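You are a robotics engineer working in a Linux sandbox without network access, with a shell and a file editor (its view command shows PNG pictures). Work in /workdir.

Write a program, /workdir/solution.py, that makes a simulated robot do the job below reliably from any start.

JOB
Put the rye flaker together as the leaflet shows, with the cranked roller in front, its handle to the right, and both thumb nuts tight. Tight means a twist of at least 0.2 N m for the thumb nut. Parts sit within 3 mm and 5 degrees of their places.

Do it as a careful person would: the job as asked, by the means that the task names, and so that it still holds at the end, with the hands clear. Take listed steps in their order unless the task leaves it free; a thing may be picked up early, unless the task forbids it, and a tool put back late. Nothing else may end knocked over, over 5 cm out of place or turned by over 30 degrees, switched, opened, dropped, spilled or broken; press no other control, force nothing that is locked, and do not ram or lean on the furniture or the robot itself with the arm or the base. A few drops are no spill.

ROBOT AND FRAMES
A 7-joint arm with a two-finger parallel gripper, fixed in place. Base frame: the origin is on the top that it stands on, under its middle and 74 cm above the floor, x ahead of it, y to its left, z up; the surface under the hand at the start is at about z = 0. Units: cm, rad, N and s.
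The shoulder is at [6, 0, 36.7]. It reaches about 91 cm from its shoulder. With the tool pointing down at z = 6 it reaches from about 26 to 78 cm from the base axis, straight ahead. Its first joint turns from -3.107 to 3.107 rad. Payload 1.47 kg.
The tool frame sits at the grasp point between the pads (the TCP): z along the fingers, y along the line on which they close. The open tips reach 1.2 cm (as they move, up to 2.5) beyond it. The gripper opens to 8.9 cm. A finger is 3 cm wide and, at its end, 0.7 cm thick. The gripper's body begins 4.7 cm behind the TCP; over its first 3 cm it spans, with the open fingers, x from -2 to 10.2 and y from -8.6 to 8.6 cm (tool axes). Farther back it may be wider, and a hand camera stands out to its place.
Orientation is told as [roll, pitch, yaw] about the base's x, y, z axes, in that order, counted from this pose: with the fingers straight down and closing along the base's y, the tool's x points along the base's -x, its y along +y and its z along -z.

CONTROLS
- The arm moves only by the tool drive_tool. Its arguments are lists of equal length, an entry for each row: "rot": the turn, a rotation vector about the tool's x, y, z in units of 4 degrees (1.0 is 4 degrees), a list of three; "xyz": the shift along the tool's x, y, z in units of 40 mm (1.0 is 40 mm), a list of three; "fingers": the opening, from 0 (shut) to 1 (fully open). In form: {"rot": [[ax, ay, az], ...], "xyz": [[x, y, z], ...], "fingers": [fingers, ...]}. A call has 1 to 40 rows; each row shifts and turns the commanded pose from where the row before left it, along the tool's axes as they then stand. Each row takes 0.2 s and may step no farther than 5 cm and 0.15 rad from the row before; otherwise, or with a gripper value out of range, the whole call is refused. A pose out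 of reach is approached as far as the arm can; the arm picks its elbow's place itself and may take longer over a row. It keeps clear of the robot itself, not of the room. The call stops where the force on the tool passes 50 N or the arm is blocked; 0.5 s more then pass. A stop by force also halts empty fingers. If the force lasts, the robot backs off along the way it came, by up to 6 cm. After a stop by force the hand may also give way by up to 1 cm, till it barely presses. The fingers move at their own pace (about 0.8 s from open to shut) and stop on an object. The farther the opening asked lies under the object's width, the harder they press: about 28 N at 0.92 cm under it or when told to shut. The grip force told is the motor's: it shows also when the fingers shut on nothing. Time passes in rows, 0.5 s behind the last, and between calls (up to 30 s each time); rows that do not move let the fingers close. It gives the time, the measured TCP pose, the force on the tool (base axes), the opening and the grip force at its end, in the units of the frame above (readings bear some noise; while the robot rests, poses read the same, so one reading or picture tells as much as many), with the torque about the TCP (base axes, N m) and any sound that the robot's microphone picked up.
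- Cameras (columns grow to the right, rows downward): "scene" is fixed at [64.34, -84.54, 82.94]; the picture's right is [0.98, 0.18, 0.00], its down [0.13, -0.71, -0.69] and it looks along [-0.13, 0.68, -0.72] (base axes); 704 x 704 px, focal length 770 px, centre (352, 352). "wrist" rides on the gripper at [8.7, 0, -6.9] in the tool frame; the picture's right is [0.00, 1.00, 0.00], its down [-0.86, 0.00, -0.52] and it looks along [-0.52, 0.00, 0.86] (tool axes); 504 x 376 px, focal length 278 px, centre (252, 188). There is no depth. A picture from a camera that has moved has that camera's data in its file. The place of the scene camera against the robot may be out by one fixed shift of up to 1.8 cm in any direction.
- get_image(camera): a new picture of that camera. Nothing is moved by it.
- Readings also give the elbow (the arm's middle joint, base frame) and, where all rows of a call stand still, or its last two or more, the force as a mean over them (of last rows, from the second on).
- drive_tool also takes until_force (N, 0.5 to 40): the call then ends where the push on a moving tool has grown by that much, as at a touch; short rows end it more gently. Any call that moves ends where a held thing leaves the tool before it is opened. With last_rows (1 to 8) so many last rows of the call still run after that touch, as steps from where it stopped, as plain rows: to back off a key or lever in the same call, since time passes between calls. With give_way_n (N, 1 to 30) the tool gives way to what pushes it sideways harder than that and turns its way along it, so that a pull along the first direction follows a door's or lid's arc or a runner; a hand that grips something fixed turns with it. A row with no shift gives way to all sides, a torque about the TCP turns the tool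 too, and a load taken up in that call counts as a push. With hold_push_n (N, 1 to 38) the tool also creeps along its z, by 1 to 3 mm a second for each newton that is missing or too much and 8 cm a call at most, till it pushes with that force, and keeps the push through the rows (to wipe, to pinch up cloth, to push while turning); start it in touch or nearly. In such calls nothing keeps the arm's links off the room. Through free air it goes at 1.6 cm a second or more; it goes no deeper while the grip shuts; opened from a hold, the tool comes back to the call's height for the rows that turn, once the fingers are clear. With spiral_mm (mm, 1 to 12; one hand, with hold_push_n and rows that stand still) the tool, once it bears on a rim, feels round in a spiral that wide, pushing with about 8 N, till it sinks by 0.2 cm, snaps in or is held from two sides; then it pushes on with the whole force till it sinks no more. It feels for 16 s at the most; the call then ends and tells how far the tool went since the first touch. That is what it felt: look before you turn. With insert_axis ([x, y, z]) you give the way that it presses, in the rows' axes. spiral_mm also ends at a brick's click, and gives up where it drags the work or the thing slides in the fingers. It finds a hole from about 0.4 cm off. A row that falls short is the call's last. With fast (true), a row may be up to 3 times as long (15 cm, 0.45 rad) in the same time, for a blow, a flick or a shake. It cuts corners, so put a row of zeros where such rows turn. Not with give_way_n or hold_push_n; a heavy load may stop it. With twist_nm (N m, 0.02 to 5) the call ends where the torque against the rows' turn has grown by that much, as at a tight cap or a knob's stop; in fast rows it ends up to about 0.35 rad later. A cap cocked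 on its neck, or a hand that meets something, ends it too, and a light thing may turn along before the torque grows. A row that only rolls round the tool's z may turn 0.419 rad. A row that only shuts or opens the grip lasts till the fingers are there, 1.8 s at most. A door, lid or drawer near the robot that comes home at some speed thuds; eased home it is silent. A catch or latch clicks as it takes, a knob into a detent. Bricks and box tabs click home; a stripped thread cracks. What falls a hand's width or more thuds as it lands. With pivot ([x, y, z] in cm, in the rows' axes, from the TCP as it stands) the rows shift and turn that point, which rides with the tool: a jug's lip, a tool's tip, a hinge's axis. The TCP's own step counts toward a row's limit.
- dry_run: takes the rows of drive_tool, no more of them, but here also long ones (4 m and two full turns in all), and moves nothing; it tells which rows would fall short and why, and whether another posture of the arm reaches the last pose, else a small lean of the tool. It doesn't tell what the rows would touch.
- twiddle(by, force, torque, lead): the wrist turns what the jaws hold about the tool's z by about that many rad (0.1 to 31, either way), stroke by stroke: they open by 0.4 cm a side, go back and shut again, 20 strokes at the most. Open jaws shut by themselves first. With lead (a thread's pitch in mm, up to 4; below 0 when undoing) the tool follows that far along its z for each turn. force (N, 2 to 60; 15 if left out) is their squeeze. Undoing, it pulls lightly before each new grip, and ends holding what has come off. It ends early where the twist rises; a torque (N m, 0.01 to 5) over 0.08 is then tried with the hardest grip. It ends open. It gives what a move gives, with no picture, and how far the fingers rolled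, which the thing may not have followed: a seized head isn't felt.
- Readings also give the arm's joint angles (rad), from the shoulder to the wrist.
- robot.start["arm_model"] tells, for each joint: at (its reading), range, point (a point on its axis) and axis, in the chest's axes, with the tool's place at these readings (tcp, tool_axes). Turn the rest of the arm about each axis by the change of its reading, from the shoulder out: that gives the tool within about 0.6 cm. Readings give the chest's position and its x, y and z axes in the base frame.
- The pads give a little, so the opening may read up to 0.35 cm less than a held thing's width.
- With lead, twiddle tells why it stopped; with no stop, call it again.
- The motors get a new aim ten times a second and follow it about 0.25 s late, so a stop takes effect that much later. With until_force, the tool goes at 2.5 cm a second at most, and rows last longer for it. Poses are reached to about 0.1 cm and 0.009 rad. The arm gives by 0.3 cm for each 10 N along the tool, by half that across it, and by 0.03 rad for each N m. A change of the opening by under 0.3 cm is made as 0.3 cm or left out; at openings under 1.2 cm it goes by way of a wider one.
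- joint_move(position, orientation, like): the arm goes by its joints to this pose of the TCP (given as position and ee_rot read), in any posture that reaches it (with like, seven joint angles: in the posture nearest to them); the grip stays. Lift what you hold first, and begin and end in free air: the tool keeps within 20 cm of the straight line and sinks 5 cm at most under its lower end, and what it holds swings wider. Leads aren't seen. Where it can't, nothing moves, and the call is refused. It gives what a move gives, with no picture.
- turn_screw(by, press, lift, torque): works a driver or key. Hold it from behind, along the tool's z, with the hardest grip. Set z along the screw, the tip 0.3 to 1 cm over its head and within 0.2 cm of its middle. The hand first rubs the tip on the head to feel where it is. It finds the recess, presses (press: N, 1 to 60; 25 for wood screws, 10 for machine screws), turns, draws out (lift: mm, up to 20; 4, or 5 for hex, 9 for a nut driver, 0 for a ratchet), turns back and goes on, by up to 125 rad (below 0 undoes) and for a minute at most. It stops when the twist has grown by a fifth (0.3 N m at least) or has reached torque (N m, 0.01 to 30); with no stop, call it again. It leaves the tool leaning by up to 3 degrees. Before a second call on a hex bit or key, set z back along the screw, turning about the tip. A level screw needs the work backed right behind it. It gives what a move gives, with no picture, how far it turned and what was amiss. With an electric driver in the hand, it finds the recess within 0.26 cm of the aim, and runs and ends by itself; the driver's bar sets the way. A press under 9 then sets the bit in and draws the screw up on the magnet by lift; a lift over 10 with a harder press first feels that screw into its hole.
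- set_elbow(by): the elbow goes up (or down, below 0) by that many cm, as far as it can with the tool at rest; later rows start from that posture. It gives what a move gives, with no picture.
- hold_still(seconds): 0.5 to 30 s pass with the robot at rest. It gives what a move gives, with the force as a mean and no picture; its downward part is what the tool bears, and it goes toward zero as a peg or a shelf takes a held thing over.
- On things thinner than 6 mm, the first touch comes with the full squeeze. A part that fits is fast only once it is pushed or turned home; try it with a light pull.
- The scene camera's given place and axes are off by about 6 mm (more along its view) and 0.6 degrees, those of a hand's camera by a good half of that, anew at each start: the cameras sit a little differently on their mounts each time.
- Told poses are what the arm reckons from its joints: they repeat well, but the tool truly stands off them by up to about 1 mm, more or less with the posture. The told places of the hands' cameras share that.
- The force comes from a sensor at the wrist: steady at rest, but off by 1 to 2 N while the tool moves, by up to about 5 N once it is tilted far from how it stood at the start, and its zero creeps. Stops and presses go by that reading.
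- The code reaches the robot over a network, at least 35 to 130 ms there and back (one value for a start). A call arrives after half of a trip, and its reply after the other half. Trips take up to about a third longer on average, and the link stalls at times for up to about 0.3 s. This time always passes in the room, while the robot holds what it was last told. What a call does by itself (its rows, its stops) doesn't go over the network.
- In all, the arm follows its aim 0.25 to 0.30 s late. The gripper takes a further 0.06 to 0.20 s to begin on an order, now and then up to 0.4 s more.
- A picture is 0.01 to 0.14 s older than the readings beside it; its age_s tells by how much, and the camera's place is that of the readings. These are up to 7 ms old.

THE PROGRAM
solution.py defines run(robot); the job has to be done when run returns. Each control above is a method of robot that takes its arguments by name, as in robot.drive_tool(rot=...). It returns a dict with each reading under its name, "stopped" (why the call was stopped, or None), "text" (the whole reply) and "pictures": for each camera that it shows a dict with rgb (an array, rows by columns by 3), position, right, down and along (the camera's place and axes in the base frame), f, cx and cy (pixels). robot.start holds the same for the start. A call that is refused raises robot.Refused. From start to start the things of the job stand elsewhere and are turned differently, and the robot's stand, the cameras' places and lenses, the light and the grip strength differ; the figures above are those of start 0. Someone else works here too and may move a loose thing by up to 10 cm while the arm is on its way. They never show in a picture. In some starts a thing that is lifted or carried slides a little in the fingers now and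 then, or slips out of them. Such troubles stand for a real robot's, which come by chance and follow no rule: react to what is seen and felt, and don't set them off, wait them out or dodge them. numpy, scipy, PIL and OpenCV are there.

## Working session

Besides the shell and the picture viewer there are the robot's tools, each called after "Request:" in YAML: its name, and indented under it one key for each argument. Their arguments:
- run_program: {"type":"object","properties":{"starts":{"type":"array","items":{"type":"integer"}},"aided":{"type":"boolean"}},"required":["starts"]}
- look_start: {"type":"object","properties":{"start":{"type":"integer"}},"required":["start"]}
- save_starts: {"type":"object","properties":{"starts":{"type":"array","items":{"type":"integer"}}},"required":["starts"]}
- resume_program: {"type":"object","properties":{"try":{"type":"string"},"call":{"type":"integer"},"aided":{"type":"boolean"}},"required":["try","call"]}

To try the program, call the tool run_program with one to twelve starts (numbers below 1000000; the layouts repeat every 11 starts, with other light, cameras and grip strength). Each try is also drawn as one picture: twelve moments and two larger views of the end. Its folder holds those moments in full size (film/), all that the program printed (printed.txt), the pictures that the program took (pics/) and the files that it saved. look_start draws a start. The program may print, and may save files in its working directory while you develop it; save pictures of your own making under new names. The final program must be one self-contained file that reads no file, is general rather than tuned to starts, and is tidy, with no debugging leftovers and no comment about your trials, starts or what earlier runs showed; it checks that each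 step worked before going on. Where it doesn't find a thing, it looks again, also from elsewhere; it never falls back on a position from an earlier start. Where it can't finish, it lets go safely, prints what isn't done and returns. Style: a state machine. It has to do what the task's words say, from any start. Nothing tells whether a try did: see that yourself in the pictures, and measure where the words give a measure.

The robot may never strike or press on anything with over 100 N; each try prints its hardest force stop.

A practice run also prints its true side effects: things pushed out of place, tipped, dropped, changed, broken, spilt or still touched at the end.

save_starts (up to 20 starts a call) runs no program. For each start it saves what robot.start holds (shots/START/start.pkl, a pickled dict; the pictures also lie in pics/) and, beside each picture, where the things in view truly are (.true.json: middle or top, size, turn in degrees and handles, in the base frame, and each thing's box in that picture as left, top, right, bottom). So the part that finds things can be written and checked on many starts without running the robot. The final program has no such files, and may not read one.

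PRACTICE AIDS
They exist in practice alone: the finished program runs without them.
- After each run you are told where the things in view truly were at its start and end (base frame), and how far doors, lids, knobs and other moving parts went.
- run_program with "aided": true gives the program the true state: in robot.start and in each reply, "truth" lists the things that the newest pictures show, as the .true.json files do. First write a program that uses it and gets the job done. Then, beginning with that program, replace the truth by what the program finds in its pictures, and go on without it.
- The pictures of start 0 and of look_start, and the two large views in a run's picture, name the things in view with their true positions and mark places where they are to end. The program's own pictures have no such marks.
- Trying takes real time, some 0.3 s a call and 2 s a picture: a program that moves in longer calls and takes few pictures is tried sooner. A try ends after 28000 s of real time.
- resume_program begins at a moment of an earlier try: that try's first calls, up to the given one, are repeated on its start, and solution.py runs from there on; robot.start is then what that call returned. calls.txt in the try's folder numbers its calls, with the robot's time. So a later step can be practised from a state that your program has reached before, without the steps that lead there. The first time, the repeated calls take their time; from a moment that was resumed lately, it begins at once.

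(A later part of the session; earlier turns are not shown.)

```bash
cd /workdir && wc -l src/*.py && cat src/a_head.py src/b_geom.py src/c_parts.py
```

```text
   18 src/a_head.py
  190 src/b_geom.py
  201 src/c_parts.py
  286 src/d_vision.py
  167 src/e_arm.py
   85 src/f_world.py
  275 src/g_plan.py
  418 src/h_job.py
 1640 total
"""Put the rye flaker together as its leaflet shows.

Lengths are in cm, angles in rad, forces in N. A pose is a 4 x 4 matrix in the base frame.
The parts are found by their colours and measured by fitting their edges in the hand camera's
pictures. A state machine (class Job) takes them through the leaflet's steps.
"""
import collections
import functools
import itertools

import cv2
import numpy as np
from scipy import ndimage
from scipy.spatial import ConvexHull, cKDTree
from scipy.spatial.transform import Rotation

PI = np.pi
UP = np.array([0.0, 0.0, 1.0])


# ---------------------------------------------------------------- poses and shapes

def pose(at=(0, 0, 0), turn=None):
    T = np.eye(4)
    T[:3, 3] = at
    if turn is not None:
        T[:3, :3] = turn
    return T


def turned(vector):
    """The rotation matrix of a rotation vector."""
    return cv2.Rodrigues(np.asarray(vector, float))[0]


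def turn_vector(R):
    return Rotation.from_matrix(R).as_rotvec()


def spin(axis, angle):
    """A pose that is only turned, about x, y or z (axis 0, 1 or 2)."""
    return pose(turn=turned(np.eye(3)[axis] * angle))


def upright(x, y, yaw, z=0.0):
    return pose((x, y, z)) @ spin(2, yaw)


def inverse(T):
    return pose(-T[:3, :3].T @ T[:3, 3], T[:3, :3].T)


def placed(T, points):
    return np.asarray(points, float) @ T[:3, :3].T + T[:3, 3]


def shifted(T, by):
    return pose(T[:3, 3] + by, T[:3, :3])


def yaw_of(T):
    return np.arctan2(T[1, 0], T[0, 0])


def wrap(angle):
    return (angle + PI) % (2 * PI) - PI


def gap(A, B):
    """Distance and angle between two poses."""
    return np.linalg.norm(A[:3, 3] - B[:3, 3]), np.linalg.norm(turn_vector(A[:3, :3].T @ B[:3, :3]))


class Solid:
    """A convex body: its corners, the planes of its faces and the lines that show in a picture."""

    def __init__(self, corners, lines=(), rings=(), tube=None):
        self.corners = np.array(corners, float)
        self.planes = np.unique(np.round(ConvexHull(self.corners).equations, 5), axis=0)
        self.lines, self.rings, self.tube = list(lines), list(rings), tube


def loft(lower, upper):
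    """The solid between two polygons."""
    lower, upper = np.array(lower, float), np.array(upper, float)
    lines = list(zip(lower, upper))
    for rim in (lower, upper):
        lines += zip(rim, np.roll(rim, 1, 0))
    return Solid(np.vstack([lower, upper]), lines)


def oblong(xs, ys, z):
    return [(xs[0], ys[0], z), (xs[1], ys[0], z), (xs[1], ys[1], z), (xs[0], ys[1], z)]


def span(size):
    return (-size, size) if np.isscalar(size) else size


def box(xs, ys, zs):
    """A box; a single number stands for that far to both sides."""
    xs, ys, zs = span(xs), span(ys), span(zs)
    return loft(oblong(xs, ys, zs[0]), oblong(xs, ys, zs[1]))


def circle(centre, axis, radius, count):
    """Points on a circle, and its tangents there."""
    u = np.cross(axis, np.eye(3)[np.argmin(np.abs(axis))])
    u /= np.linalg.norm(u)
    v = np.cross(axis, u)
    a = (np.arange(count)[:, None] + 0.5) * 2 * PI / count
    return centre + radius * (np.cos(a) * u + np.sin(a) * v), np.cos(a) * v - np.sin(a) * u


def rod(start, end, radius):
    start, end = np.array(start, float), np.array(end, float)
    axis = (end - start) / np.linalg.norm(end - start)
    corners = np.vstack([circle(c, axis, radius, 12)[0] for c in (start, end)])
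    return Solid(corners, rings=[(c, axis, radius) for c in (start, end)], tube=(start, end, radius))


def walls(outer, inner, zs):
    """Four walls round an oblong hole; outer and inner are half sizes."""
    return ([box((s * inner[0], s * outer[0]), outer[1], zs) for s in (-1, 1)]
            + [box(inner[0], (s * inner[1], s * outer[1]), zs) for s in (-1, 1)])


class Shape:
    """A union of convex solids, with points along the edges that can be seen on it."""

    def __init__(self, solids, rings=(), step=0.25):
        self.solids = solids
        self.planes = np.vstack([s.planes for s in solids])
        self.first_plane = np.cumsum([0] + [len(s.planes) for s in solids[:-1]])
        self.corners = np.vstack([s.corners for s in solids])
        self.low, self.high = self.corners.min(0), self.corners.max(0)
        self.middle = (self.low + self.high) / 2
        self.radius = np.linalg.norm(self.corners - self.middle, axis=1).max()
        self.step = step
        points, tangents = [], []
        for a, b in (line for s in solids for line in s.lines):
            length = np.linalg.norm(b - a)
            count = max(1, int(length / step))
            points.append(a + (b - a) * (np.arange(count)[:, None] + 0.5) / count)
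            tangents.append(np.tile((b - a) / length, (count, 1)))
        self.points, self.tangents = np.zeros((0, 3)), np.zeros((0, 3))
        if points:
            points, tangents = np.vstack(points), np.vstack(tangents)
            keep = self.is_edge(points, tangents)
            self.points, self.tangents = points[keep], tangents[keep]
        for centre, axis, radius in list(rings) + [r for s in solids for r in s.rings]:
            points, tangents = circle(np.array(centre), np.array(axis), radius, max(16, int(2 * PI * radius / step)))
            self.points, self.tangents = np.vstack([self.points, points]), np.vstack([self.tangents, tangents])
        tubes = [np.linspace(s.corners[:12], s.corners[12:], 6).reshape(-1, 3) for s in solids if s.tube]
        self.probes = np.vstack([self.corners, self.points] + tubes)

    def distance(self, points):
        """Roughly how far points lie outside (below 0: inside)."""
        heights = points @ self.planes[:, :3].T + self.planes[:, 3]
        return np.maximum.reduceat(heights, self.first_plane, axis=1).min(1)

    def nearest(self, points, most):
        """The least distance of these points, if it is under `most`."""
        points = points[np.all((points > self.low - most) & (points < self.high + most), axis=1)]
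        return min(most, self.distance(points).min()) if len(points) else most

    def is_edge(self, points, tangents):
        """False where solids meet flush, or inside."""
        u = np.cross(tangents, np.eye(3)[np.argmin(np.abs(tangents), axis=1)])
        u /= np.linalg.norm(u, axis=1, keepdims=True)
        v = np.cross(tangents, u)
        angles = (np.arange(16) + 0.5) * PI / 8
        inside = sum(self.distance(points + 0.02 * (np.cos(a) * u + np.sin(a) * v)) < 1e-4 for a in angles)
        return (inside != 8) & (inside != 16)

    def edges(self, eye):
        """Edge points and tangents, with the outlines of the round solids as the eye has them."""
        points, tangents = [self.points], [self.tangents]
        for start, end, radius in (s.tube for s in self.solids if s.tube):
            length = np.linalg.norm(end - start)
            axis = (end - start) / length
            out = eye - start - axis * ((eye - start) @ axis)
            far = np.linalg.norm(out)
            if far > 1.2 * radius:
                count = max(2, int(length / self.step))
                along = start + (end - start) * (np.arange(count)[:, None] + 0.5) / count
                aside = np.cross(axis, out / far) * np.sqrt(1 - (radius / far) ** 2)
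                for s in (-1, 1):
                    points.append(along + radius * (s * aside + out * radius / far ** 2))
                    tangents.append(np.tile(axis, (count, 1)))
        return np.vstack(points), np.vstack(tangents)

    def crossing(self, eye, points, grown=0.0):
        """Where the rays from the eye (0) through the points (1) first enter the shape; inf if never."""
        rate = (points - eye) @ self.planes[:, :3].T
        height = self.planes[:, :3] @ eye + self.planes[:, 3] - grown
        t = -height / np.where(np.abs(rate) < 1e-9, 1e-9, rate)
        enter = np.maximum.reduceat(np.where(rate <= -1e-9, t, 0.0), self.first_plane, axis=1)
        leave = np.minimum.reduceat(np.where(rate <= -1e-9, np.inf, t), self.first_plane, axis=1)
        return np.where(enter < leave, enter, np.inf).min(1)


def apart(shape, T, other, U, most):
    """The room between two placed shapes, if it is under `most`."""
    if np.linalg.norm(placed(T, shape.middle) - placed(U, other.middle)) > shape.radius + other.radius + most:
        return most
    into = inverse(U) @ T
    return shape.nearest(placed(inverse(into), other.probes), other.nearest(placed(into, shape.probes), most))


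# ---------------------------------------------------------------- the things of the job
# The frame's axes: origin on the table between its cheeks, x to its right, -y to its front.

SIDES = (-1, 1)
FLOOR, SILL, POST_TOP, PLATE_TOP, STUD_TOP = 1.3, 6.0, 11.6, 12.4, 13.8
STUD = np.array([4.5, 5.1])


def frame_shape():
    solids = [box(6.0, (-11.5, 7.0), (0, FLOOR)), box(3.6, (5.5, 6.0), (FLOOR, 3.95))]
    posts = (SILL, POST_TOP)
    for a in SIDES:
        rail = [(a * 2.87, -5.1), (a * 3.3, -6.0), (a * 3.6, -6.0), (a * 3.6, 5.5), (a * 2.87, 5.5)]
        solids += [box((a * 3.6, a * 5.2), 6.0, (FLOOR, SILL)),
                   loft([p + (FLOOR,) for p in rail], [p + (2.45,) for p in rail]),
                   rod((*(a * STUD), POST_TOP), (*(a * STUD), STUD_TOP), 0.24)]
        for b in SIDES:
            solids += [box((a * 3.6, a * 4.05), (b * 3.6, b * 4.0), posts),
                       box((a * 4.75, a * 5.2), (b * 3.6, b * 4.0), posts),
                       box((a * 4.0, a * 5.2), (b * 4.0, b * 6.0), posts),
                       box((a * 3.6, a * 4.0), (b * 4.0, b * 4.75), posts),
                       box((a * 3.6, a * 4.0), (b * 5.25, b * 6.0), posts)]
    return Shape(solids)


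def catcher_shape():
    knob = [rod((0, -5.5, 1.8), (0, -6.5, 1.8), 0.47), rod((0, -6.5, 1.8), (0, -7.5, 1.8), 0.87)]
    return Shape(walls((2.8, 5.5), (2.6, 5.3), (0, 3.4)) + [box(2.6, 5.3, (0, 0.2))] + knob)


def tongues(height):
    return [box(0.3, (s * 3.55, s * 3.95), (0, height)) for s in SIDES]


def bearing_shape():
    horns = [box(0.8, (s * 2.6, s * 3.55), (2.0, 3.0)) for s in SIDES]
    return Shape([box(0.8, 3.55, (0, 2.0)), box(0.8, 1.5, (2.0, 3.0))] + horns + tongues(3.0), step=0.15)


def roller_shape(cranked):
    solids = [rod((-r, 0, 0), (r, 0, 0), radius) for r, radius in ((1.5, 2.0), (3.5, 0.8))]
    solids.append(rod((-5.6, 0, 0), (6.8 if cranked else 5.6, 0, 0), 0.5))
    if cranked:
        solids += [box((6.8, 7.2), 0.72, (-6.55, 0.7)), rod((7.2, 0, -5.85), (11.5, 0, -5.85), 0.85)]
    return Shape(solids, step=0.2)


def plate_shape():
    holes = [((*(s * STUD), 0.8), UP, 0.33) for s in SIDES]
    return Shape(walls((5.4, 6.2), (1.2, 1.9), (0, 0.8)) + walls((1.95, 2.65), (1.6, 2.3), (0.8, 2.2)), holes)


def hopper_shape():
    flare = loft(oblong(span(1.5), span(2.2), 1.7), oblong(span(2.77), span(4.57), 4.95))
    return Shape([box(1.5, 2.2, (0, 1.7)), flare] + walls((2.77, 4.57), (2.67, 4.47), (4.95, 7.2)))


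def rest_shape():
    solids = [box(5.6, 6.2, (0, 0.7))] + [box((s * 3.8, s * 5.0), 5.5, (0.7, 7.25)) for s in SIDES]
    for s, k, j in itertools.product(SIDES, repeat=3):
        solids.append(box((s * 3.8, s * 5.0), (k * 3.85 + j * 0.58, k * 3.85 + j * 1.2), (7.25, 7.95)))
    return Shape(solids)


def holder_shape():
    rails = [box(5.0, (k * 2.75 + j * 0.27, k * 2.75 + j * 1.07), (0.5, 2.1)) for k in SIDES for j in SIDES]
    return Shape([box(5.0, 4.5, (0, 0.5))] + rails)


def leaflet_shape():
    """A leaning sheet on a foot; the origin is the middle of its lower edge and it faces -y."""
    side = [(0, 0), (19.3, 0), (13.4, 26.5)]
    corners = [(s * 21.0, y, z) for s in SIDES for y, z in side]
    rim = np.array([(-21.0, 0, 0), (21.0, 0, 0), (21.0, 13.4, 26.5), (-21.0, 13.4, 26.5)])
    return Shape([Solid(corners, zip(rim, np.roll(rim, 1, 0)))], step=0.6)


SHAPES = {
    "frame": frame_shape(),
    "catcher": catcher_shape(),
    "bearing": bearing_shape(),
    "cranked roller": roller_shape(True),
    "plain roller": roller_shape(False),
    "keeper": Shape([box(0.8, 3.55, (0, 2.5))] + tongues(2.5), step=0.15),
    "panel": Shape([box(3.95, 0.2, (0, 5.6))], step=0.15),
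    "plate": plate_shape(),
    "nut": Shape([rod((0, 0, 0.4), (0, 0, 1.6), 1.3), rod((0, 0, 0), (0, 0, 0.4), 0.6)],
                 [((0, 0, 1.6), UP, 0.36)], step=0.1),
    "hopper": hopper_shape(),
    "rest": rest_shape(),
    "holder": holder_shape(),
    "leaflet": leaflet_shape(),
}

COLOURS = {"frame": "wood", "rest": "wood", "holder": "wood", "leaflet": "pale", "catcher": "pale",
           "bearing": "bronze", "cranked roller": "pale", "plain roller": "pale", "keeper": "black",
           "panel": "green", "plate": "pale", "nut": "bronze", "hopper": "red"}

# A spot of another colour that tells which way round a thing is.
MARKS = {"catcher": ("blue", (0, -7.0, 1.8)), "cranked roller": ("red", (9.4, 0, -5.85))}

# In how many turns about its z a thing looks the same.
TURNS = dict.fromkeys(SHAPES, 2) | {"frame": 1, "leaflet": 1, "catcher": 1, "cranked roller": 1, "nut": 12}

# What a carrier holds at the start, and its slots.
CARRIED = {"rest": (("cranked roller", "plain roller"), [(0, s * 3.85, 7.8) for s in SIDES]),
           "holder": (("panel", "panel"), [(0, s * 2.75, 0.5) for s in SIDES])}

# The leaflet's steps in their order: a part, its seat in the frame's axes, and how high over
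# the seat it first meets its guides.
Step = collections.namedtuple("Step", "kind seat entry")
STEPS = ([Step("catcher", (0, 0, FLOOR), 1.2)]
         + [Step("bearing", (s * 4.4, 0, SILL), 5.6) for s in SIDES]
         + [Step("cranked roller", (0, -2.05, 8.5), 1.4), Step("plain roller", (0, 2.05, 8.5), 1.4)]
         + [Step("keeper", (s * 4.4, 0, 9.0), 2.6) for s in SIDES]
         + [Step("panel", (0, s * 5.0, SILL), 5.6) for s in SIDES]
         + [Step("plate", (0, 0, POST_TOP), 2.2)]
         + [Step("nut", (*(s * STUD), PLATE_TOP), 1.4) for s in SIDES]
         + [Step("hopper", (0, 0, PLATE_TOP), 1.4)])

# Ways to pinch a part, in its own axes: the heading of the line on which the fingers close, the
# point between the pads, the width there, the lowest height for the tips, how far the tips reach
# past the point, and how much less this way is liked.
Pinch = collections.namedtuple("Pinch", "heading point width low past cost", defaults=(1.2, 0.0))
ALONG_X, ALONG_Y = 0.0, PI / 2
DRUM_ENDS = Pinch(ALONG_X, (0, 0, 0), 3.0, -9, past=-1.0, cost=0.3)
DRUM = Pinch(ALONG_Y, (0, 0, 0), 4.0, -1.4, past=1.4)
PINCHES = {
    "catcher": [Pinch(ALONG_X, (0, y, 1.7), 5.6, 0.7, cost=0.1 * abs(y + 2)) for y in (-3.8, -2, 0, 2, 3.8)]
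    + [Pinch(ALONG_Y, (x, y, 2.4), 0.2, low, cost=2) for x in (-0.9, 0, 0.9) for y, low in ((5.4, 1.4), (-5.4, 2.0))]
    + [Pinch(ALONG_X, (s * 2.7, y, 2.2), 0.2, 1.0, cost=2) for s in SIDES for y in (-2, 0, 2)],
    "bearing": [Pinch(ALONG_X, (0, y, 1.5), 1.6, 0.8, cost=abs(y)) for y in (0, -1.5, 1.5)]
    + [Pinch(ALONG_Y, (0, 0, 1.5), 7.9, 0.4, cost=2)],
    "cranked roller": [DRUM, DRUM_ENDS],
    "plain roller": [DRUM, DRUM_ENDS],
    "keeper": [Pinch(ALONG_X, (0, y, 1.25), 1.6, 0.7, cost=abs(y)) for y in (0, -1.5, 1.5)]
    + [Pinch(ALONG_Y, (0, 0, 1.25), 7.9, 0.3, cost=2)],
    "panel": [Pinch(ALONG_Y, (x, 0, 4.9), 0.4, 4.05, cost=abs(x)) for x in (0, -1.5, 1.5)]
    + [Pinch(ALONG_X, (0, 0, 3.6), 7.9, 2.6, cost=2)],
    "plate": [Pinch(ALONG_X, (0, 0, 1.5), 3.9, 1.0), Pinch(ALONG_Y, (0, 0, 1.5), 5.3, 1.0, cost=0.1)],
    "nut": [Pinch(k * PI / 6, (0, 0, 1.0), 2.6, 0.35) for k in range(6)],
    "hopper": [Pinch(ALONG_X, (0, y, 5.9), 5.54, 4.7, cost=0.5 * abs(y)) for y in (0, -2, 2)]
    + [Pinch(ALONG_Y, (x, s * 4.52, 6.3), 0.1, 5.3, cost=2) for s in SIDES for x in (-0.7, 0, 0.7)]
    + [Pinch(ALONG_X, (s * 2.72, y, 6.3), 0.1, 5.3, cost=2) for s in SIDES for y in (-2, 0, 2)],
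}

# ---------------------------------------------------------------- the robot's own shapes

FULL_OPEN = 8.88
FINGERS_DOWN = pose(turn=np.diag([-1.0, 1.0, -1.0]))
HAND_CAMERA = pose((8.66, 0, -6.91), np.array([[0, -0.856, -0.517], [1, 0, 0], [0, -0.517, 0.856]]))
STAND = Shape([box((-12.5, 15.0), (-12.0, 24.0), (6.5, 10.0)), rod((4, 0, 0), (4, 0, 6.5), 11.0),
               rod((6, 0, 10), (6, 0, 42), 6.5)], step=0.8)


def tip_reach(width):
    """How far the finger tips stand beyond the TCP at this opening."""
    return np.sqrt(5.5 ** 2 - (width / 2 - 0.85) ** 2) - 3.0


def slab(half_x, outline):
    return loft([(-half_x, y, z) for y, z in outline], [(half_x, y, z) for y, z in outline])


def body_shape():
    """The hand without its fingers, with the camera on its bracket."""
    camera = [(7.3, -7.9), (9.6, -6.6), (10.9, -8.7), (8.7, -10.1)]
    bracket = [(3.3, -12.3), (3.3, -11.0), (8.0, -8.3), (8.5, -9.5)]
    solids = [loft(oblong(span(2.4), span(5.0), -4.7), oblong(span(3.8), span(5.0), -15.0)),
              box((-5.6, -2.9), 1.5, (-12.0, -8.3))]
    for half_y, outline in ((1.3, camera), (0.6, bracket)):
        solids.append(loft([(x, -half_y, z) for x, z in outline], [(x, half_y, z) for x, z in outline]))
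    return Shape(solids, step=0.8)


BODY = body_shape()


@functools.lru_cache(maxsize=None)
def fingers_at(width):
    h, e = width / 2, tip_reach(width)
    knuckle = [(h + 0.5, e - 4.2), (h + 1.7, e - 4.1), (h + 5.1, e - 6.6), (h + 4.3, e - 8.8), (h + 0.5, e - 5.2)]
    link = [(h + 0.5, e - 4.2), (h + 1.6, e - 5.0), (2.6, -6.8), (1.4, -6.4)]
    solids = []
    for s in SIDES:
        solids += [box(1.55, (s * h, s * (h + 0.75)), (e - 4.2, e)),
                   box(0.95, (s * (h + 0.75), s * (h + 1.4)), (e - 4.2, e - 1.0)),
                   slab(1.3, [(s * y, z) for y, z in knuckle]),
                   slab(1.4, [(s * y, z) for y, z in link])]
    return Shape(solids, step=0.45)


def finger_shape(width):
    return fingers_at(round(float(np.clip(width, 0.1, FULL_OPEN)), 1))


def tool_pose(at, yaw, pitch=0.0):
    """Fingers down, turned by yaw; a pitch above 0 swings them toward the side of the camera."""
    return pose(at) @ spin(2, yaw) @ spin(1, pitch) @ FINGERS_DOWN
```

```bash
cd /workdir && cat src/e_arm.py src/f_world.py
```

```text
# ---------------------------------------------------------------- the arm

class Joints:
    """Forward and inverse kinematics from the arm's model."""

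    def __init__(self, start):
        model, chest = start["arm_model"], np.array(start["chest position"])
        self.zero = np.array(model["at"])
        self.points = np.array(model["point"]) + chest
        self.axes = np.array(model["axis"]) / np.linalg.norm(model["axis"], axis=1, keepdims=True)
        self.tool = pose(model["tcp"] + chest, Rotation.from_matrix(np.array(model["tool_axes"]).T).as_matrix())
        self.shoulder = self.points[0]
        self.low, self.high = np.array(model["range"]).T + [[0.08], [-0.08]]
        self.low[1] = -0.6  # the elbow stays clear of the pole behind the arm
        self.low[3] = 0.75  # and is never quite stretched

    def forward(self, q):
        """The tool's pose, and a point and the direction of each joint's axis."""
        R, t, points, axes = np.eye(3), np.zeros(3), np.empty((7, 3)), np.empty((7, 3))
        for i in range(7):
            points[i], axes[i] = R @ self.points[i] + t, R @ self.axes[i]
            R = R @ turned(self.axes[i] * (q[i] - self.zero[i]))
            t = points[i] - R @ self.points[i]
        return pose(t, R) @ self.tool, points, axes

    def bearing(self, at):
        return np.arctan2(at[1] - self.shoulder[1], at[0] - self.shoulder[0])

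    def radius(self, at):
        return np.hypot(at[0] - self.shoulder[0], at[1] - self.shoulder[1])

    def solve(self, T, near=None):
        """Joint angles for a pose, with the elbow up and the wrist unwound; None if out of reach."""
        if np.linalg.norm(T[:3, 3] - 24.7 * T[:3, 2] - self.shoulder) > 72.0:
            return None
        if near is None:
            bearing = self.bearing(T[:3, 3])
            q = np.array([bearing, 0.4, 0, 2.0, 0, 0.7, wrap(bearing - yaw_of(T))])
        else:
            q = np.array(near, float)
        for step in range(60):
            now, points, axes = self.forward(q)
            miss = np.r_[T[:3, 3] - now[:3, 3], 25 * cv2.Rodrigues(T[:3, :3] @ now[:3, :3].T)[0].ravel()]
            if step >= 8 and np.linalg.norm(miss) < 0.01:
                break
            J = np.hstack([np.cross(axes, now[:3, 3] - points), 25 * axes]).T
            if near is None:
                q[6] = wrap(q[6])
            beyond = q - np.clip(q, self.low + 0.08, self.high - 0.08)
            weight = (np.array([0, 0, 1, 0, 0.6, 0, 0]) + 60 * (beyond != 0)) * (step < 12)
            wish = np.where(beyond != 0, -beyond, -q)
            move = np.linalg.solve(J.T @ J + np.diag(weight + 0.3), J.T @ miss + weight * wish)
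            q += move * min(1, 0.4 / (np.abs(move).max() + 1e-9))
        else:
            return None
        return q if np.all((q > self.low) & (q < self.high)) and abs(q[4]) < 2.0 else None

    def balls(self, q):
        """Centres of balls of 5.5 cm radius that cover the wrist and the forearm."""
        T, points, _ = self.forward(q)
        flange = placed(T, [(0, 0, -18.0), (0, 0, -22.0), (0, 0, -26.0)])
        return np.vstack([flange, np.linspace(points[5], points[3], 8)])


def between(A, B, share):
    turn = turn_vector(A[:3, :3].T @ B[:3, :3])
    return pose(A[:3, 3] + share * (B[:3, 3] - A[:3, 3]), A[:3, :3] @ turned(share * turn))


class Arm:
    """Drives the robot and keeps track of the pose that it was last told."""

    def __init__(self, robot):
        self.robot = robot
        self.joints = Joints(robot.start)
        self.reading = robot.start
        self.aim = self.tool
        self.opening = FULL_OPEN

    @property
    def tool(self):
        turn = Rotation.from_euler("xyz", self.reading["ee_rot"]).as_matrix()
        return pose(self.reading["position"], turn) @ FINGERS_DOWN

    @property
    def q(self):
        return np.array(self.reading["joint angles"])

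    @property
    def width(self):
        return self.reading["width"]

    @property
    def force(self):
        return np.array(self.reading["ft_force"])

    @property
    def let_go(self):
        """Whether the last call ended because a held thing left the fingers."""
        return "left" in (self.reading["stopped"] or "")

    def rows(self, poses):
        rot, xyz, last = [], [], self.aim
        for T in poses:
            step = inverse(last) @ T
            rot.append((np.degrees(turn_vector(step[:3, :3])) / 4).tolist())
            xyz.append((step[:3, 3] / 4).tolist())
            last = T
        return {"rot": rot, "xyz": xyz, "fingers": [self.opening / FULL_OPEN] * len(rot)}

    def drive(self, poses, **options):
        """Run through these poses, a row each. False if the call was stopped."""
        for first in range(0, len(poses), 40):
            part, start = poses[first:first + 40], self.aim
            self.reading = self.robot.drive_tool(**self.rows(part), **options)
            self.aim = part[-1]
            if self.reading["stopped"]:
                self.aim = self.stopped_at(start, part[-1]) if "row's line" in self.reading["stopped"] else self.tool
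                return False
        return True

    def stopped_at(self, start, end):
        way = end[:3, 3] - start[:3, 3]
        return between(start, end, way @ (self.tool[:3, 3] - start[:3, 3]) / max(way @ way, 1e-9))

    def line(self, T, speed=16.0, settle=0):
        """Go straight to a pose, starting and ending softly. False if it was not reached."""
        far, angle = gap(self.aim, T)
        count = int(np.ceil(PI / 2 * max(far / (0.2 * speed), angle / min(0.14, 0.01 * speed), 0.1)))
        shares = (1 - np.cos(np.arange(1, count + 1) * PI / count)) / 2
        if not self.drive([between(self.aim, T, s) for s in shares] + [T] * settle):
            return False
        if gap(self.tool, T)[0] > 0.7:
            self.aim = self.tool
            return False
        return True

    def feel(self, T, force, speed=2.5):
        """Go straight toward a pose till the push has grown by this force. True on a touch."""
        count = int(np.ceil(max(gap(self.aim, T)[0] / (0.2 * speed), 1)))
        return not self.drive([between(self.aim, T, (k + 1) / count) for k in range(count)], until_force=force)

    def swing(self, T, q):
        """Go by the joints. False if the robot refuses or is stopped."""
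        angles = Rotation.from_matrix((T @ FINGERS_DOWN)[:3, :3]).as_euler("xyz")
        try:
            self.reading = self.robot.joint_move(position=T[:3, 3].tolist(), orientation=angles.tolist(),
                                                 like=q.tolist())
        except self.robot.Refused:
            return False
        there = not self.reading["stopped"] and gap(self.tool, T)[0] < 0.7
        self.aim = T if there else self.tool
        return there

    def grip(self, opening):
        self.opening = float(np.clip(opening, 0, FULL_OPEN))
        self.drive([self.aim])

    def rest(self, rows=3):
        """Stand still; gives the mean force."""
        self.drive([self.aim] * rows)
        return self.force

    def in_reach(self, poses):
        return "would fall short" not in self.robot.dry_run(**self.rows(poses))


# ---------------------------------------------------------------- what stands where

class Thing:
    def __init__(self, kind, T, carrier=None):
        self.kind, self.shape, self.T = kind, SHAPES[kind], T
        self.carrier = carrier  # the rest, holder or frame that it sits in

    @property
    def at(self):
        return self.T[:3, 3]


class World:
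    """The things, the table and the walls, as far as they are known."""

    def __init__(self, joints):
        self.joints = joints
        self.things = []
        self.clutter = []  # shapes over what has not been recognised
        self.table = np.zeros((0, 2))
        self.rim = self.walls = np.zeros((0, 3))

    def all(self, kind):
        return [thing for thing in self.things if thing.kind == kind]

    def one(self, kind):
        return next(iter(self.all(kind)), None)

    def riders(self, carrier):
        return [thing for thing in self.things if thing.carrier is carrier]

    def shapes(self, but=()):
        return [(thing.shape, thing.T) for thing in self.things if thing not in but]

    def move(self, thing, T):
        for rider in self.riders(thing):
            rider.T = T @ inverse(thing.T) @ rider.T
        thing.T = T

    def add_table(self, view):
        """Widen the known table. Till the leaflet tells where its front is, all its edges count as walls."""
        self.table = np.unique(np.round(np.vstack([self.table, view.table_points()]) * 2) / 2, axis=0)
        self.rim = self.walls = ConvexHull(self.table).equations

    def square_walls(self):
        along, back = self.one("leaflet").T[:2, :2].T
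        self.walls = np.array([(*n, -np.max(self.table @ n)) for n in (along, -along, back)])

    def inside_rim(self, points):
        return -np.max(np.asarray(points)[..., :2] @ self.rim[:, :2].T + self.rim[:, 2], axis=-1)

    def cells(self, centre=None, radius=95.0):
        """Places on the table, a centimetre apart."""
        centre = self.joints.shoulder if centre is None else centre
        steps = np.arange(-radius, radius + 1)
        cells = np.array(np.meshgrid(steps, steps, [0.0])).reshape(3, -1).T
        cells = cells[np.linalg.norm(cells, axis=1) <= radius] + (centre[0], centre[1], 0)
        return cells[self.inside_rim(cells) > 0]

    def covered(self, cells):
        """How far each cell is from the nearest place where the table's top was seen."""
        return cKDTree(self.table).query(cells[:, :2])[0]

    def room(self, shape, T, but=(), most=3.0):
        """The least room round a placed shape, the table left aside."""
        corners = placed(T, shape.corners)
        least = min(most, -np.max(corners[:, :2] @ self.walls[:, :2].T + self.walls[:, 2]) - 1.5)
        for other, U in self.shapes(but) + self.clutter + [(STAND, np.eye(4))]:
            least = apart(shape, T, other, U, least) if least > -1 else least
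        return least

    def hand_room(self, T, width, but=(), most=3.0):
        """The least room round the hand; its body is counted with a margin."""
        fingers = finger_shape(width)
        return min(self.room(fingers, T, but, most), placed(T, fingers.corners)[:, 2].min(),
                   self.room(BODY, T, but, most + 0.5) - 0.5, placed(T, BODY.corners)[:, 2].min() - 0.5)

    def arm_room(self, q, but=()):
        balls = self.joints.balls(q)
        least = min(balls[:, 2].min(), -np.max(balls[:4, :2] @ self.walls[:, :2].T + self.walls[:, 2]) - 1.5)
        for other, U in self.shapes(but) + self.clutter:
            least = other.nearest(placed(inverse(U), balls), least)
        return least - 6.0
```

```bash
cd /workdir && cat src/g_plan.py
```

```text
# ---------------------------------------------------------------- planning grips and ways

APPROACH = 7.0  # the hand takes its last look this far back from a grip
SNUG = 0.12  # the least room that the fingers need
STRADDLE = 2.8  # the opening that has the catcher's knob between the fingers
PITCHES = np.radians([0, 10, -10, 20, -20, 30, -30, 38, -38, 45, -45, 52])


class Grip:
    """A way to hold a thing: `hold` is the thing's pose in the tool's axes."""

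    def __init__(self, hold, pinch, pitch):
        self.hold, self.pinch, self.pitch, self.width = hold, pinch, pitch, pinch.width
        self.cost = pinch.cost + 3.0 * abs(pitch)
        self.opening = min(self.width + 2.0, FULL_OPEN)
        self.loose = min(max(self.width + 0.9, 1.3), FULL_OPEN)

    def tool(self, T):
        """The tool's pose when the thing has the pose T."""
        return T @ inverse(self.hold)


def grips(kind, T):
    """The ways to grip a thing at this pose, the best liked first."""
    found = []
    for pinch in PINCHES[kind]:
        closing = T[:3, :3] @ (np.cos(pinch.heading), np.sin(pinch.heading), 0)
        if abs(closing[2]) > 0.2:
            continue
        low = max(T[2, 3] + pinch.low if T[2, 2] > 0.9 else 0.0, 0.2)
        for side, pitch in itertools.product(SIDES, PITCHES):
            tool = tool_pose((0, 0, 0), np.arctan2(closing[1], closing[0]) + side * PI / 2, pitch)
            tip = placed(T, pinch.point) + pinch.past * tool[:3, 2]
            tip[2] = max(tip[2], low + 1.55 * abs(np.sin(pitch)))
            tool = shifted(tool, tip - tip_reach(pinch.width) * tool[:3, 2])
            found.append(Grip(inverse(tool) @ T, pinch, pitch))
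    return sorted(found, key=lambda grip: grip.cost)


def backed(T, by):
    """The tool drawn back along its fingers."""
    return T @ pose((0, 0, -by))


def ways_in(step):
    """The ways by which a part may go to its seat: a cost, and poses in the frame's axes."""
    seat = pose(step.seat)
    if step.kind == "catcher":
        for start, stop in ((-11.9, -6.0), (-11.9, -7.7), (-9.5, -6.0), (-7.7, -7.7), (-6.0, -6.0), (-5.0, -5.0)):
            moves = ((0, start, 13.5), (0, start, 0.1), (0, stop, 0.1))
            yield 0.4 * (start + 11.9) - 0.3 * (stop + 5.0), [shifted(seat, by) for by in moves]
    else:
        lift = STUD_TOP + 1.5 - step.seat[2] + (2.0 if "roller" in step.kind else 0.0)
        for k in range(TURNS[step.kind]):
            end = seat @ spin(2, 2 * PI * k / TURNS[step.kind])
            yield 0.0, [shifted(end, lift * UP), end]


def dense(poses, step=1.5):
    """The poses and others between them."""
    found = [poses[0]]
    for A, B in zip(poses, poses[1:]):
        count = int(np.ceil(max(gap(A, B)[0] / step, 1e-3)))
        found += [between(A, B, (k + 1) / count) for k in range(count)]
    return found


class Planner:
    def __init__(self, world):
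        self.world, self.joints = world, world.joints
        self.barred = []  # tool poses that the robot would not go to

    def posture(self, T, but=(), near=None):
        """Joint angles for a tool pose with the arm clear, or None."""
        if any(far < 2.0 and angle < 0.1 for far, angle in (gap(T, U) for U in self.barred)):
            return None
        q = self.joints.solve(T, near)
        return q if q is not None and self.world.arm_room(q, but) > 0.5 else None

    def followed(self, tools, but=()):
        """The arm's posture at the first of these tool poses, if it can go on through the rest."""
        first = q = self.posture(tools[0], but)
        for T in tools[1:]:
            q = None if q is None else self.posture(T, but, q)
        return None if q is None else first

    def pick_cost(self, thing, T, grip, but=()):
        """What it costs to take a thing from the pose T with this grip; inf if it can't be done."""
        tool, skip = grip.tool(T), (thing, *but)
        tools = [backed(tool, APPROACH), tool, shifted(tool, 4 * UP)]
        q = self.followed(tools, skip)
        if q is None or apart(finger_shape(grip.width + 0.6), tool, thing.shape, T, 1.0) < SNUG:
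            return np.inf
        least = min(self.world.hand_room(U, grip.width, skip, 0.6) for U in tools[1:])
        for U in dense(tools[:2], 2.5):
            least = min(least, self.world.hand_room(U, grip.opening, skip, 0.6))
            if min(least, *(apart(s, U, thing.shape, T, 1.0) for s in (finger_shape(grip.opening), BODY))) < SNUG:
                return np.inf
        return 1.5 * max(0.0, 0.6 - least) + max(0.0, 1.1 - q[3]) + max(0.0, abs(q[6]) - 2.6)

    def put_cost(self, thing, path, grip, but=()):
        """What it costs to lead a held thing along the path and let it go; inf if it can't be done."""
        skip, frame = (thing, *but), self.world.one("frame")
        inside, end = (*skip, frame, *self.world.riders(frame)), grip.tool(path[-1])
        if any(self.world.room(thing.shape, T, inside, 0.5) < 0.4 for T in path):
            return np.inf
        least = self.world.hand_room(end, grip.loose, skip, 0.5)
        for T in path[:0:-1] + dense(path, 2.5):
            least = min(least, self.world.hand_room(grip.tool(T), grip.width, skip, 0.5))
            if least < SNUG or self.world.room(thing.shape, T, inside, 0.5) < 0.4:
                return np.inf
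        tools = [grip.tool(T) for T in path] + [shifted(end, APPROACH * UP)]
        q = self.followed(tools, skip)
        if q is None or min(self.world.hand_room(U, grip.loose, skip, 0.5) for U in dense([end, tools[-1]], 2.5)) < SNUG:
            return np.inf
        return max(0.0, 0.5 - least) + max(0.0, abs(q[6]) - 2.5)

    def way_in(self, thing, step, grip, but=()):
        """The cheapest way into the seat with this grip: its cost and its poses in the frame's axes."""
        frame, best = self.world.one("frame"), (np.inf, None)
        for extra, path in ways_in(step):
            if extra + 0.4 < best[0]:
                cost = extra + self.put_cost(thing, [frame.T @ T for T in path], grip, but)
                best = min(best, (cost, path), key=lambda b: b[0])
        return best

    def seating(self, thing, step, but=()):
        """The best few grips with which the part can go into its seat, with their costs."""
        steepest = {"nut": 0.01, "catcher": 0.6}.get(step.kind, 0.4)
        found = []
        for grip in grips(thing.kind, pose(10 * UP)):
            if grip.pinch.cost < 1 and abs(grip.pitch) < steepest and len(found) < 16:
                cost = grip.cost + self.way_in(thing, step, grip, but)[0]
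                found += [(cost, grip)] if np.isfinite(cost) else []
        return sorted(found, key=lambda f: f[0])

    def direct(self, thing, T, seating):
        """The best of the seating grips with which a thing can be taken from the pose T, or None."""
        best = (np.inf, None)
        for cost, grip in seating if T[2, 2] > 0.9 else []:
            if cost < best[0]:
                best = min(best, (cost + self.pick_cost(thing, T, grip), grip), key=lambda b: b[0])
        return best[1]

    def free_spots(self, thing):
        """Places in easy reach with room all round, the roomiest first."""
        world = self.world
        cells = world.cells(radius=60.0)[::7]
        cells = cells[(np.linalg.norm(cells[:, :2] - self.joints.shoulder[:2], axis=1) > 34)]
        room = world.inside_rim(cells)
        for shape, T in world.shapes([thing]) + world.clutter:
            flat = np.clip(placed(inverse(T), cells), shape.low, shape.high)
            room = np.minimum(room, np.linalg.norm((placed(T, flat) - cells)[:, :2], axis=1))
        merit = np.minimum(room, thing.shape.radius + 7) - 0.03 * np.linalg.norm(cells - thing.at, axis=1)
        for _ in range(4):
            best = merit.argmax()
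            yield cells[best]
            merit[np.linalg.norm(cells - cells[best], axis=1) < 8] = -np.inf

    def parking(self, thing, grip, seating):
        """A pose on the table to which this grip can bring a thing, and from which it can be seated."""
        heading = yaw_of(grip.tool(thing.T)) - self.joints.bearing(thing.at) - yaw_of(grip.tool(np.eye(4)))
        for spot, turn in itertools.product(self.free_spots(thing), (0, 0.8, -0.8, 1.6, -1.6, 2.4, -2.4, PI)):
            T = upright(spot[0], spot[1], self.joints.bearing(spot) + heading + turn, -thing.shape.low[2])
            if np.isfinite(self.put_cost(thing, [shifted(T, 5 * UP), T], grip)):
                if not seating or self.direct(thing, T, seating[:6]):
                    return T
        return None

    def fetch(self, thing, seating=()):
        """The best grip that brings a thing to a better place on the table, or None."""
        costs = [(grip.cost + self.pick_cost(thing, thing.T, grip), grip) for grip in grips(thing.kind, thing.T)]
        for cost, grip in sorted(costs, key=lambda c: c[0]):
            if np.isfinite(cost) and self.parking(thing, grip, seating) is not None:
                return grip
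        return None

    def move_for(self, step):
        """What to take next and how: a thing, a grip, and whether it is only set down elsewhere."""
        world, frame = self.world, self.world.one("frame")
        parts = [thing for thing in world.all(step.kind) if thing.carrier is not frame]
        parts.sort(key=lambda thing: abs(self.joints.radius(thing.at) - 45))
        seating = self.seating(parts[0], step)
        for thing in parts:
            if grip := self.direct(thing, thing.T, seating):
                return thing, grip, False
        for thing in parts:
            if grip := seating and self.fetch(thing, seating):
                return thing, grip, True
        near = [parts[0].at] if seating else [placed(frame.T, step.seat), placed(frame.T, (0, -12, 0))]
        others = [thing for thing in world.things if thing.kind in PINCHES and not thing.carrier]
        for other in sorted(others, key=lambda thing: np.linalg.norm(near - thing.at, axis=1).min())[:4]:
            if seating:
                frees = any(np.isfinite(self.pick_cost(parts[0], parts[0].T, grip, [other]))
                            for grip in grips(step.kind, parts[0].T))
            else:
                frees = self.seating(parts[0], step, [other])
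            if grip := frees and self.fetch(other):
                return other, grip, True
        return None

    def shove(self, catcher):
        """Tool poses that push the catcher home, a finger on each side of its knob; or None."""
        frame = self.world.one("frame")
        out = placed(inverse(frame.T), catcher.at)[1]

        def touching(y, side, lean):
            tool = tool_pose((0, 0, 0), side * PI / 2, side * lean)
            corner = placed(tool, (-side * 1.55, 0, tip_reach(STRADDLE)))
            return frame.T @ shifted(tool, (0, y - 5.5, 2.6 + 3.1 * np.sin(lean)) - corner)

        for last, first, side in itertools.product((0.33, 0.45), (0.33, 0.15, 0.0), SIDES):
            start, end = touching(out - 0.6, side, first), touching(0.3, side, last)
            tools = [shifted(start, 6 * UP), start, end, backed(end, APPROACH + 2)]
            if self.followed(tools) is not None:
                if all(self.world.hand_room(T, STRADDLE, [catcher], 0.5) > 0.25 for T in dense(tools)):
                    return tools
        return None

    def viewpoints(self, target, distance, turns=(0, 0.8, -0.8, 1.6, -1.6, 2.4, -2.4),
                   pitches=(0.45, 0.25, 0.65, 0.05, 0.85, 1.0)):
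        """Free tool poses from which the camera has the target before it."""
        for turn, pitch in itertools.product(turns, pitches):
            T = tool_pose((0, 0, 0), self.joints.bearing(target) + PI + turn, pitch)
            T = shifted(T, target - placed(T @ HAND_CAMERA, (0, -0.1 * distance, distance)))
            if self.world.hand_room(T, FULL_OPEN) > 2.0 and self.posture(T) is not None:
                yield T

    def hover(self, T, lift):
        """A pose above this one, and nearer to the middle of the arm's reach."""
        bearing, radius = self.joints.bearing(T[:3, 3]), self.joints.radius(T[:3, 3])
        out = np.clip(np.clip(radius, 36, 58) - radius, -0.6 * lift, 0.9 * lift)
        return shifted(T, (out * np.cos(bearing), out * np.sin(bearing), lift))

    def room_at(self, T, q, width, load):
        """The least room round the arm, the hand and its load (a thing and its grip, or None)."""
        but = load[:1] if load else ()
        least = min(self.world.hand_room(T, width, but), self.world.arm_room(q, but))
        if load:
            thing, U = load[0], T @ load[1].hold
            least = min(least, self.world.room(thing.shape, U, but), placed(U, thing.shape.corners)[:, 2].min())
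        return least

    def lifts(self, T, q, width, load):
        """Hovers that a straight line joins to this pose, with their heights and joint angles."""
        need = min(self.room_at(T, q, width, load), 1.0) - 0.3
        for upward in (True, False):
            near = q
            for lift in (0, 3, 6, 9, 12, 15, 18, 22, 26, 30):
                U = shifted(T, lift * UP) if upward else self.hover(T, lift)
                near = self.joints.solve(U, near) if lift else q
                room = -1 if near is None else self.room_at(U, near, width, load)
                if room < need:
                    break
                if room > 2.0:
                    yield lift + (not upward), U, near

    def sweep_is_clear(self, start, end, width, load):
        count = int(np.abs((end - start) * (2.5, 2, 1, 1.5, 1, 1, 0.5)).max() / 0.1) + 2
        postures = np.linspace(start, end, count)
        return all(self.room_at(self.joints.forward(q)[0], q, width, load) > 2.0
                   for q in postures[np.argsort(np.abs(np.arange(count) - count / 2))])

    def route(self, T, q, goal, width, load):
        """A way from the pose T to the goal: a hover over each, and the joint angles at the two."""
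        q_goal = self.joints.solve(goal)
        if q_goal is None:
            return None
        pairs = itertools.product(self.lifts(T, q, width, load), list(self.lifts(goal, q_goal, width, load)))
        for (_, start, q_start), (_, end, q_end) in sorted(pairs, key=lambda p: p[0][0] + p[1][0]):
            if self.sweep_is_clear(q_start, q_end, width, load):
                return start, q_start, end, q_end
        return None
```

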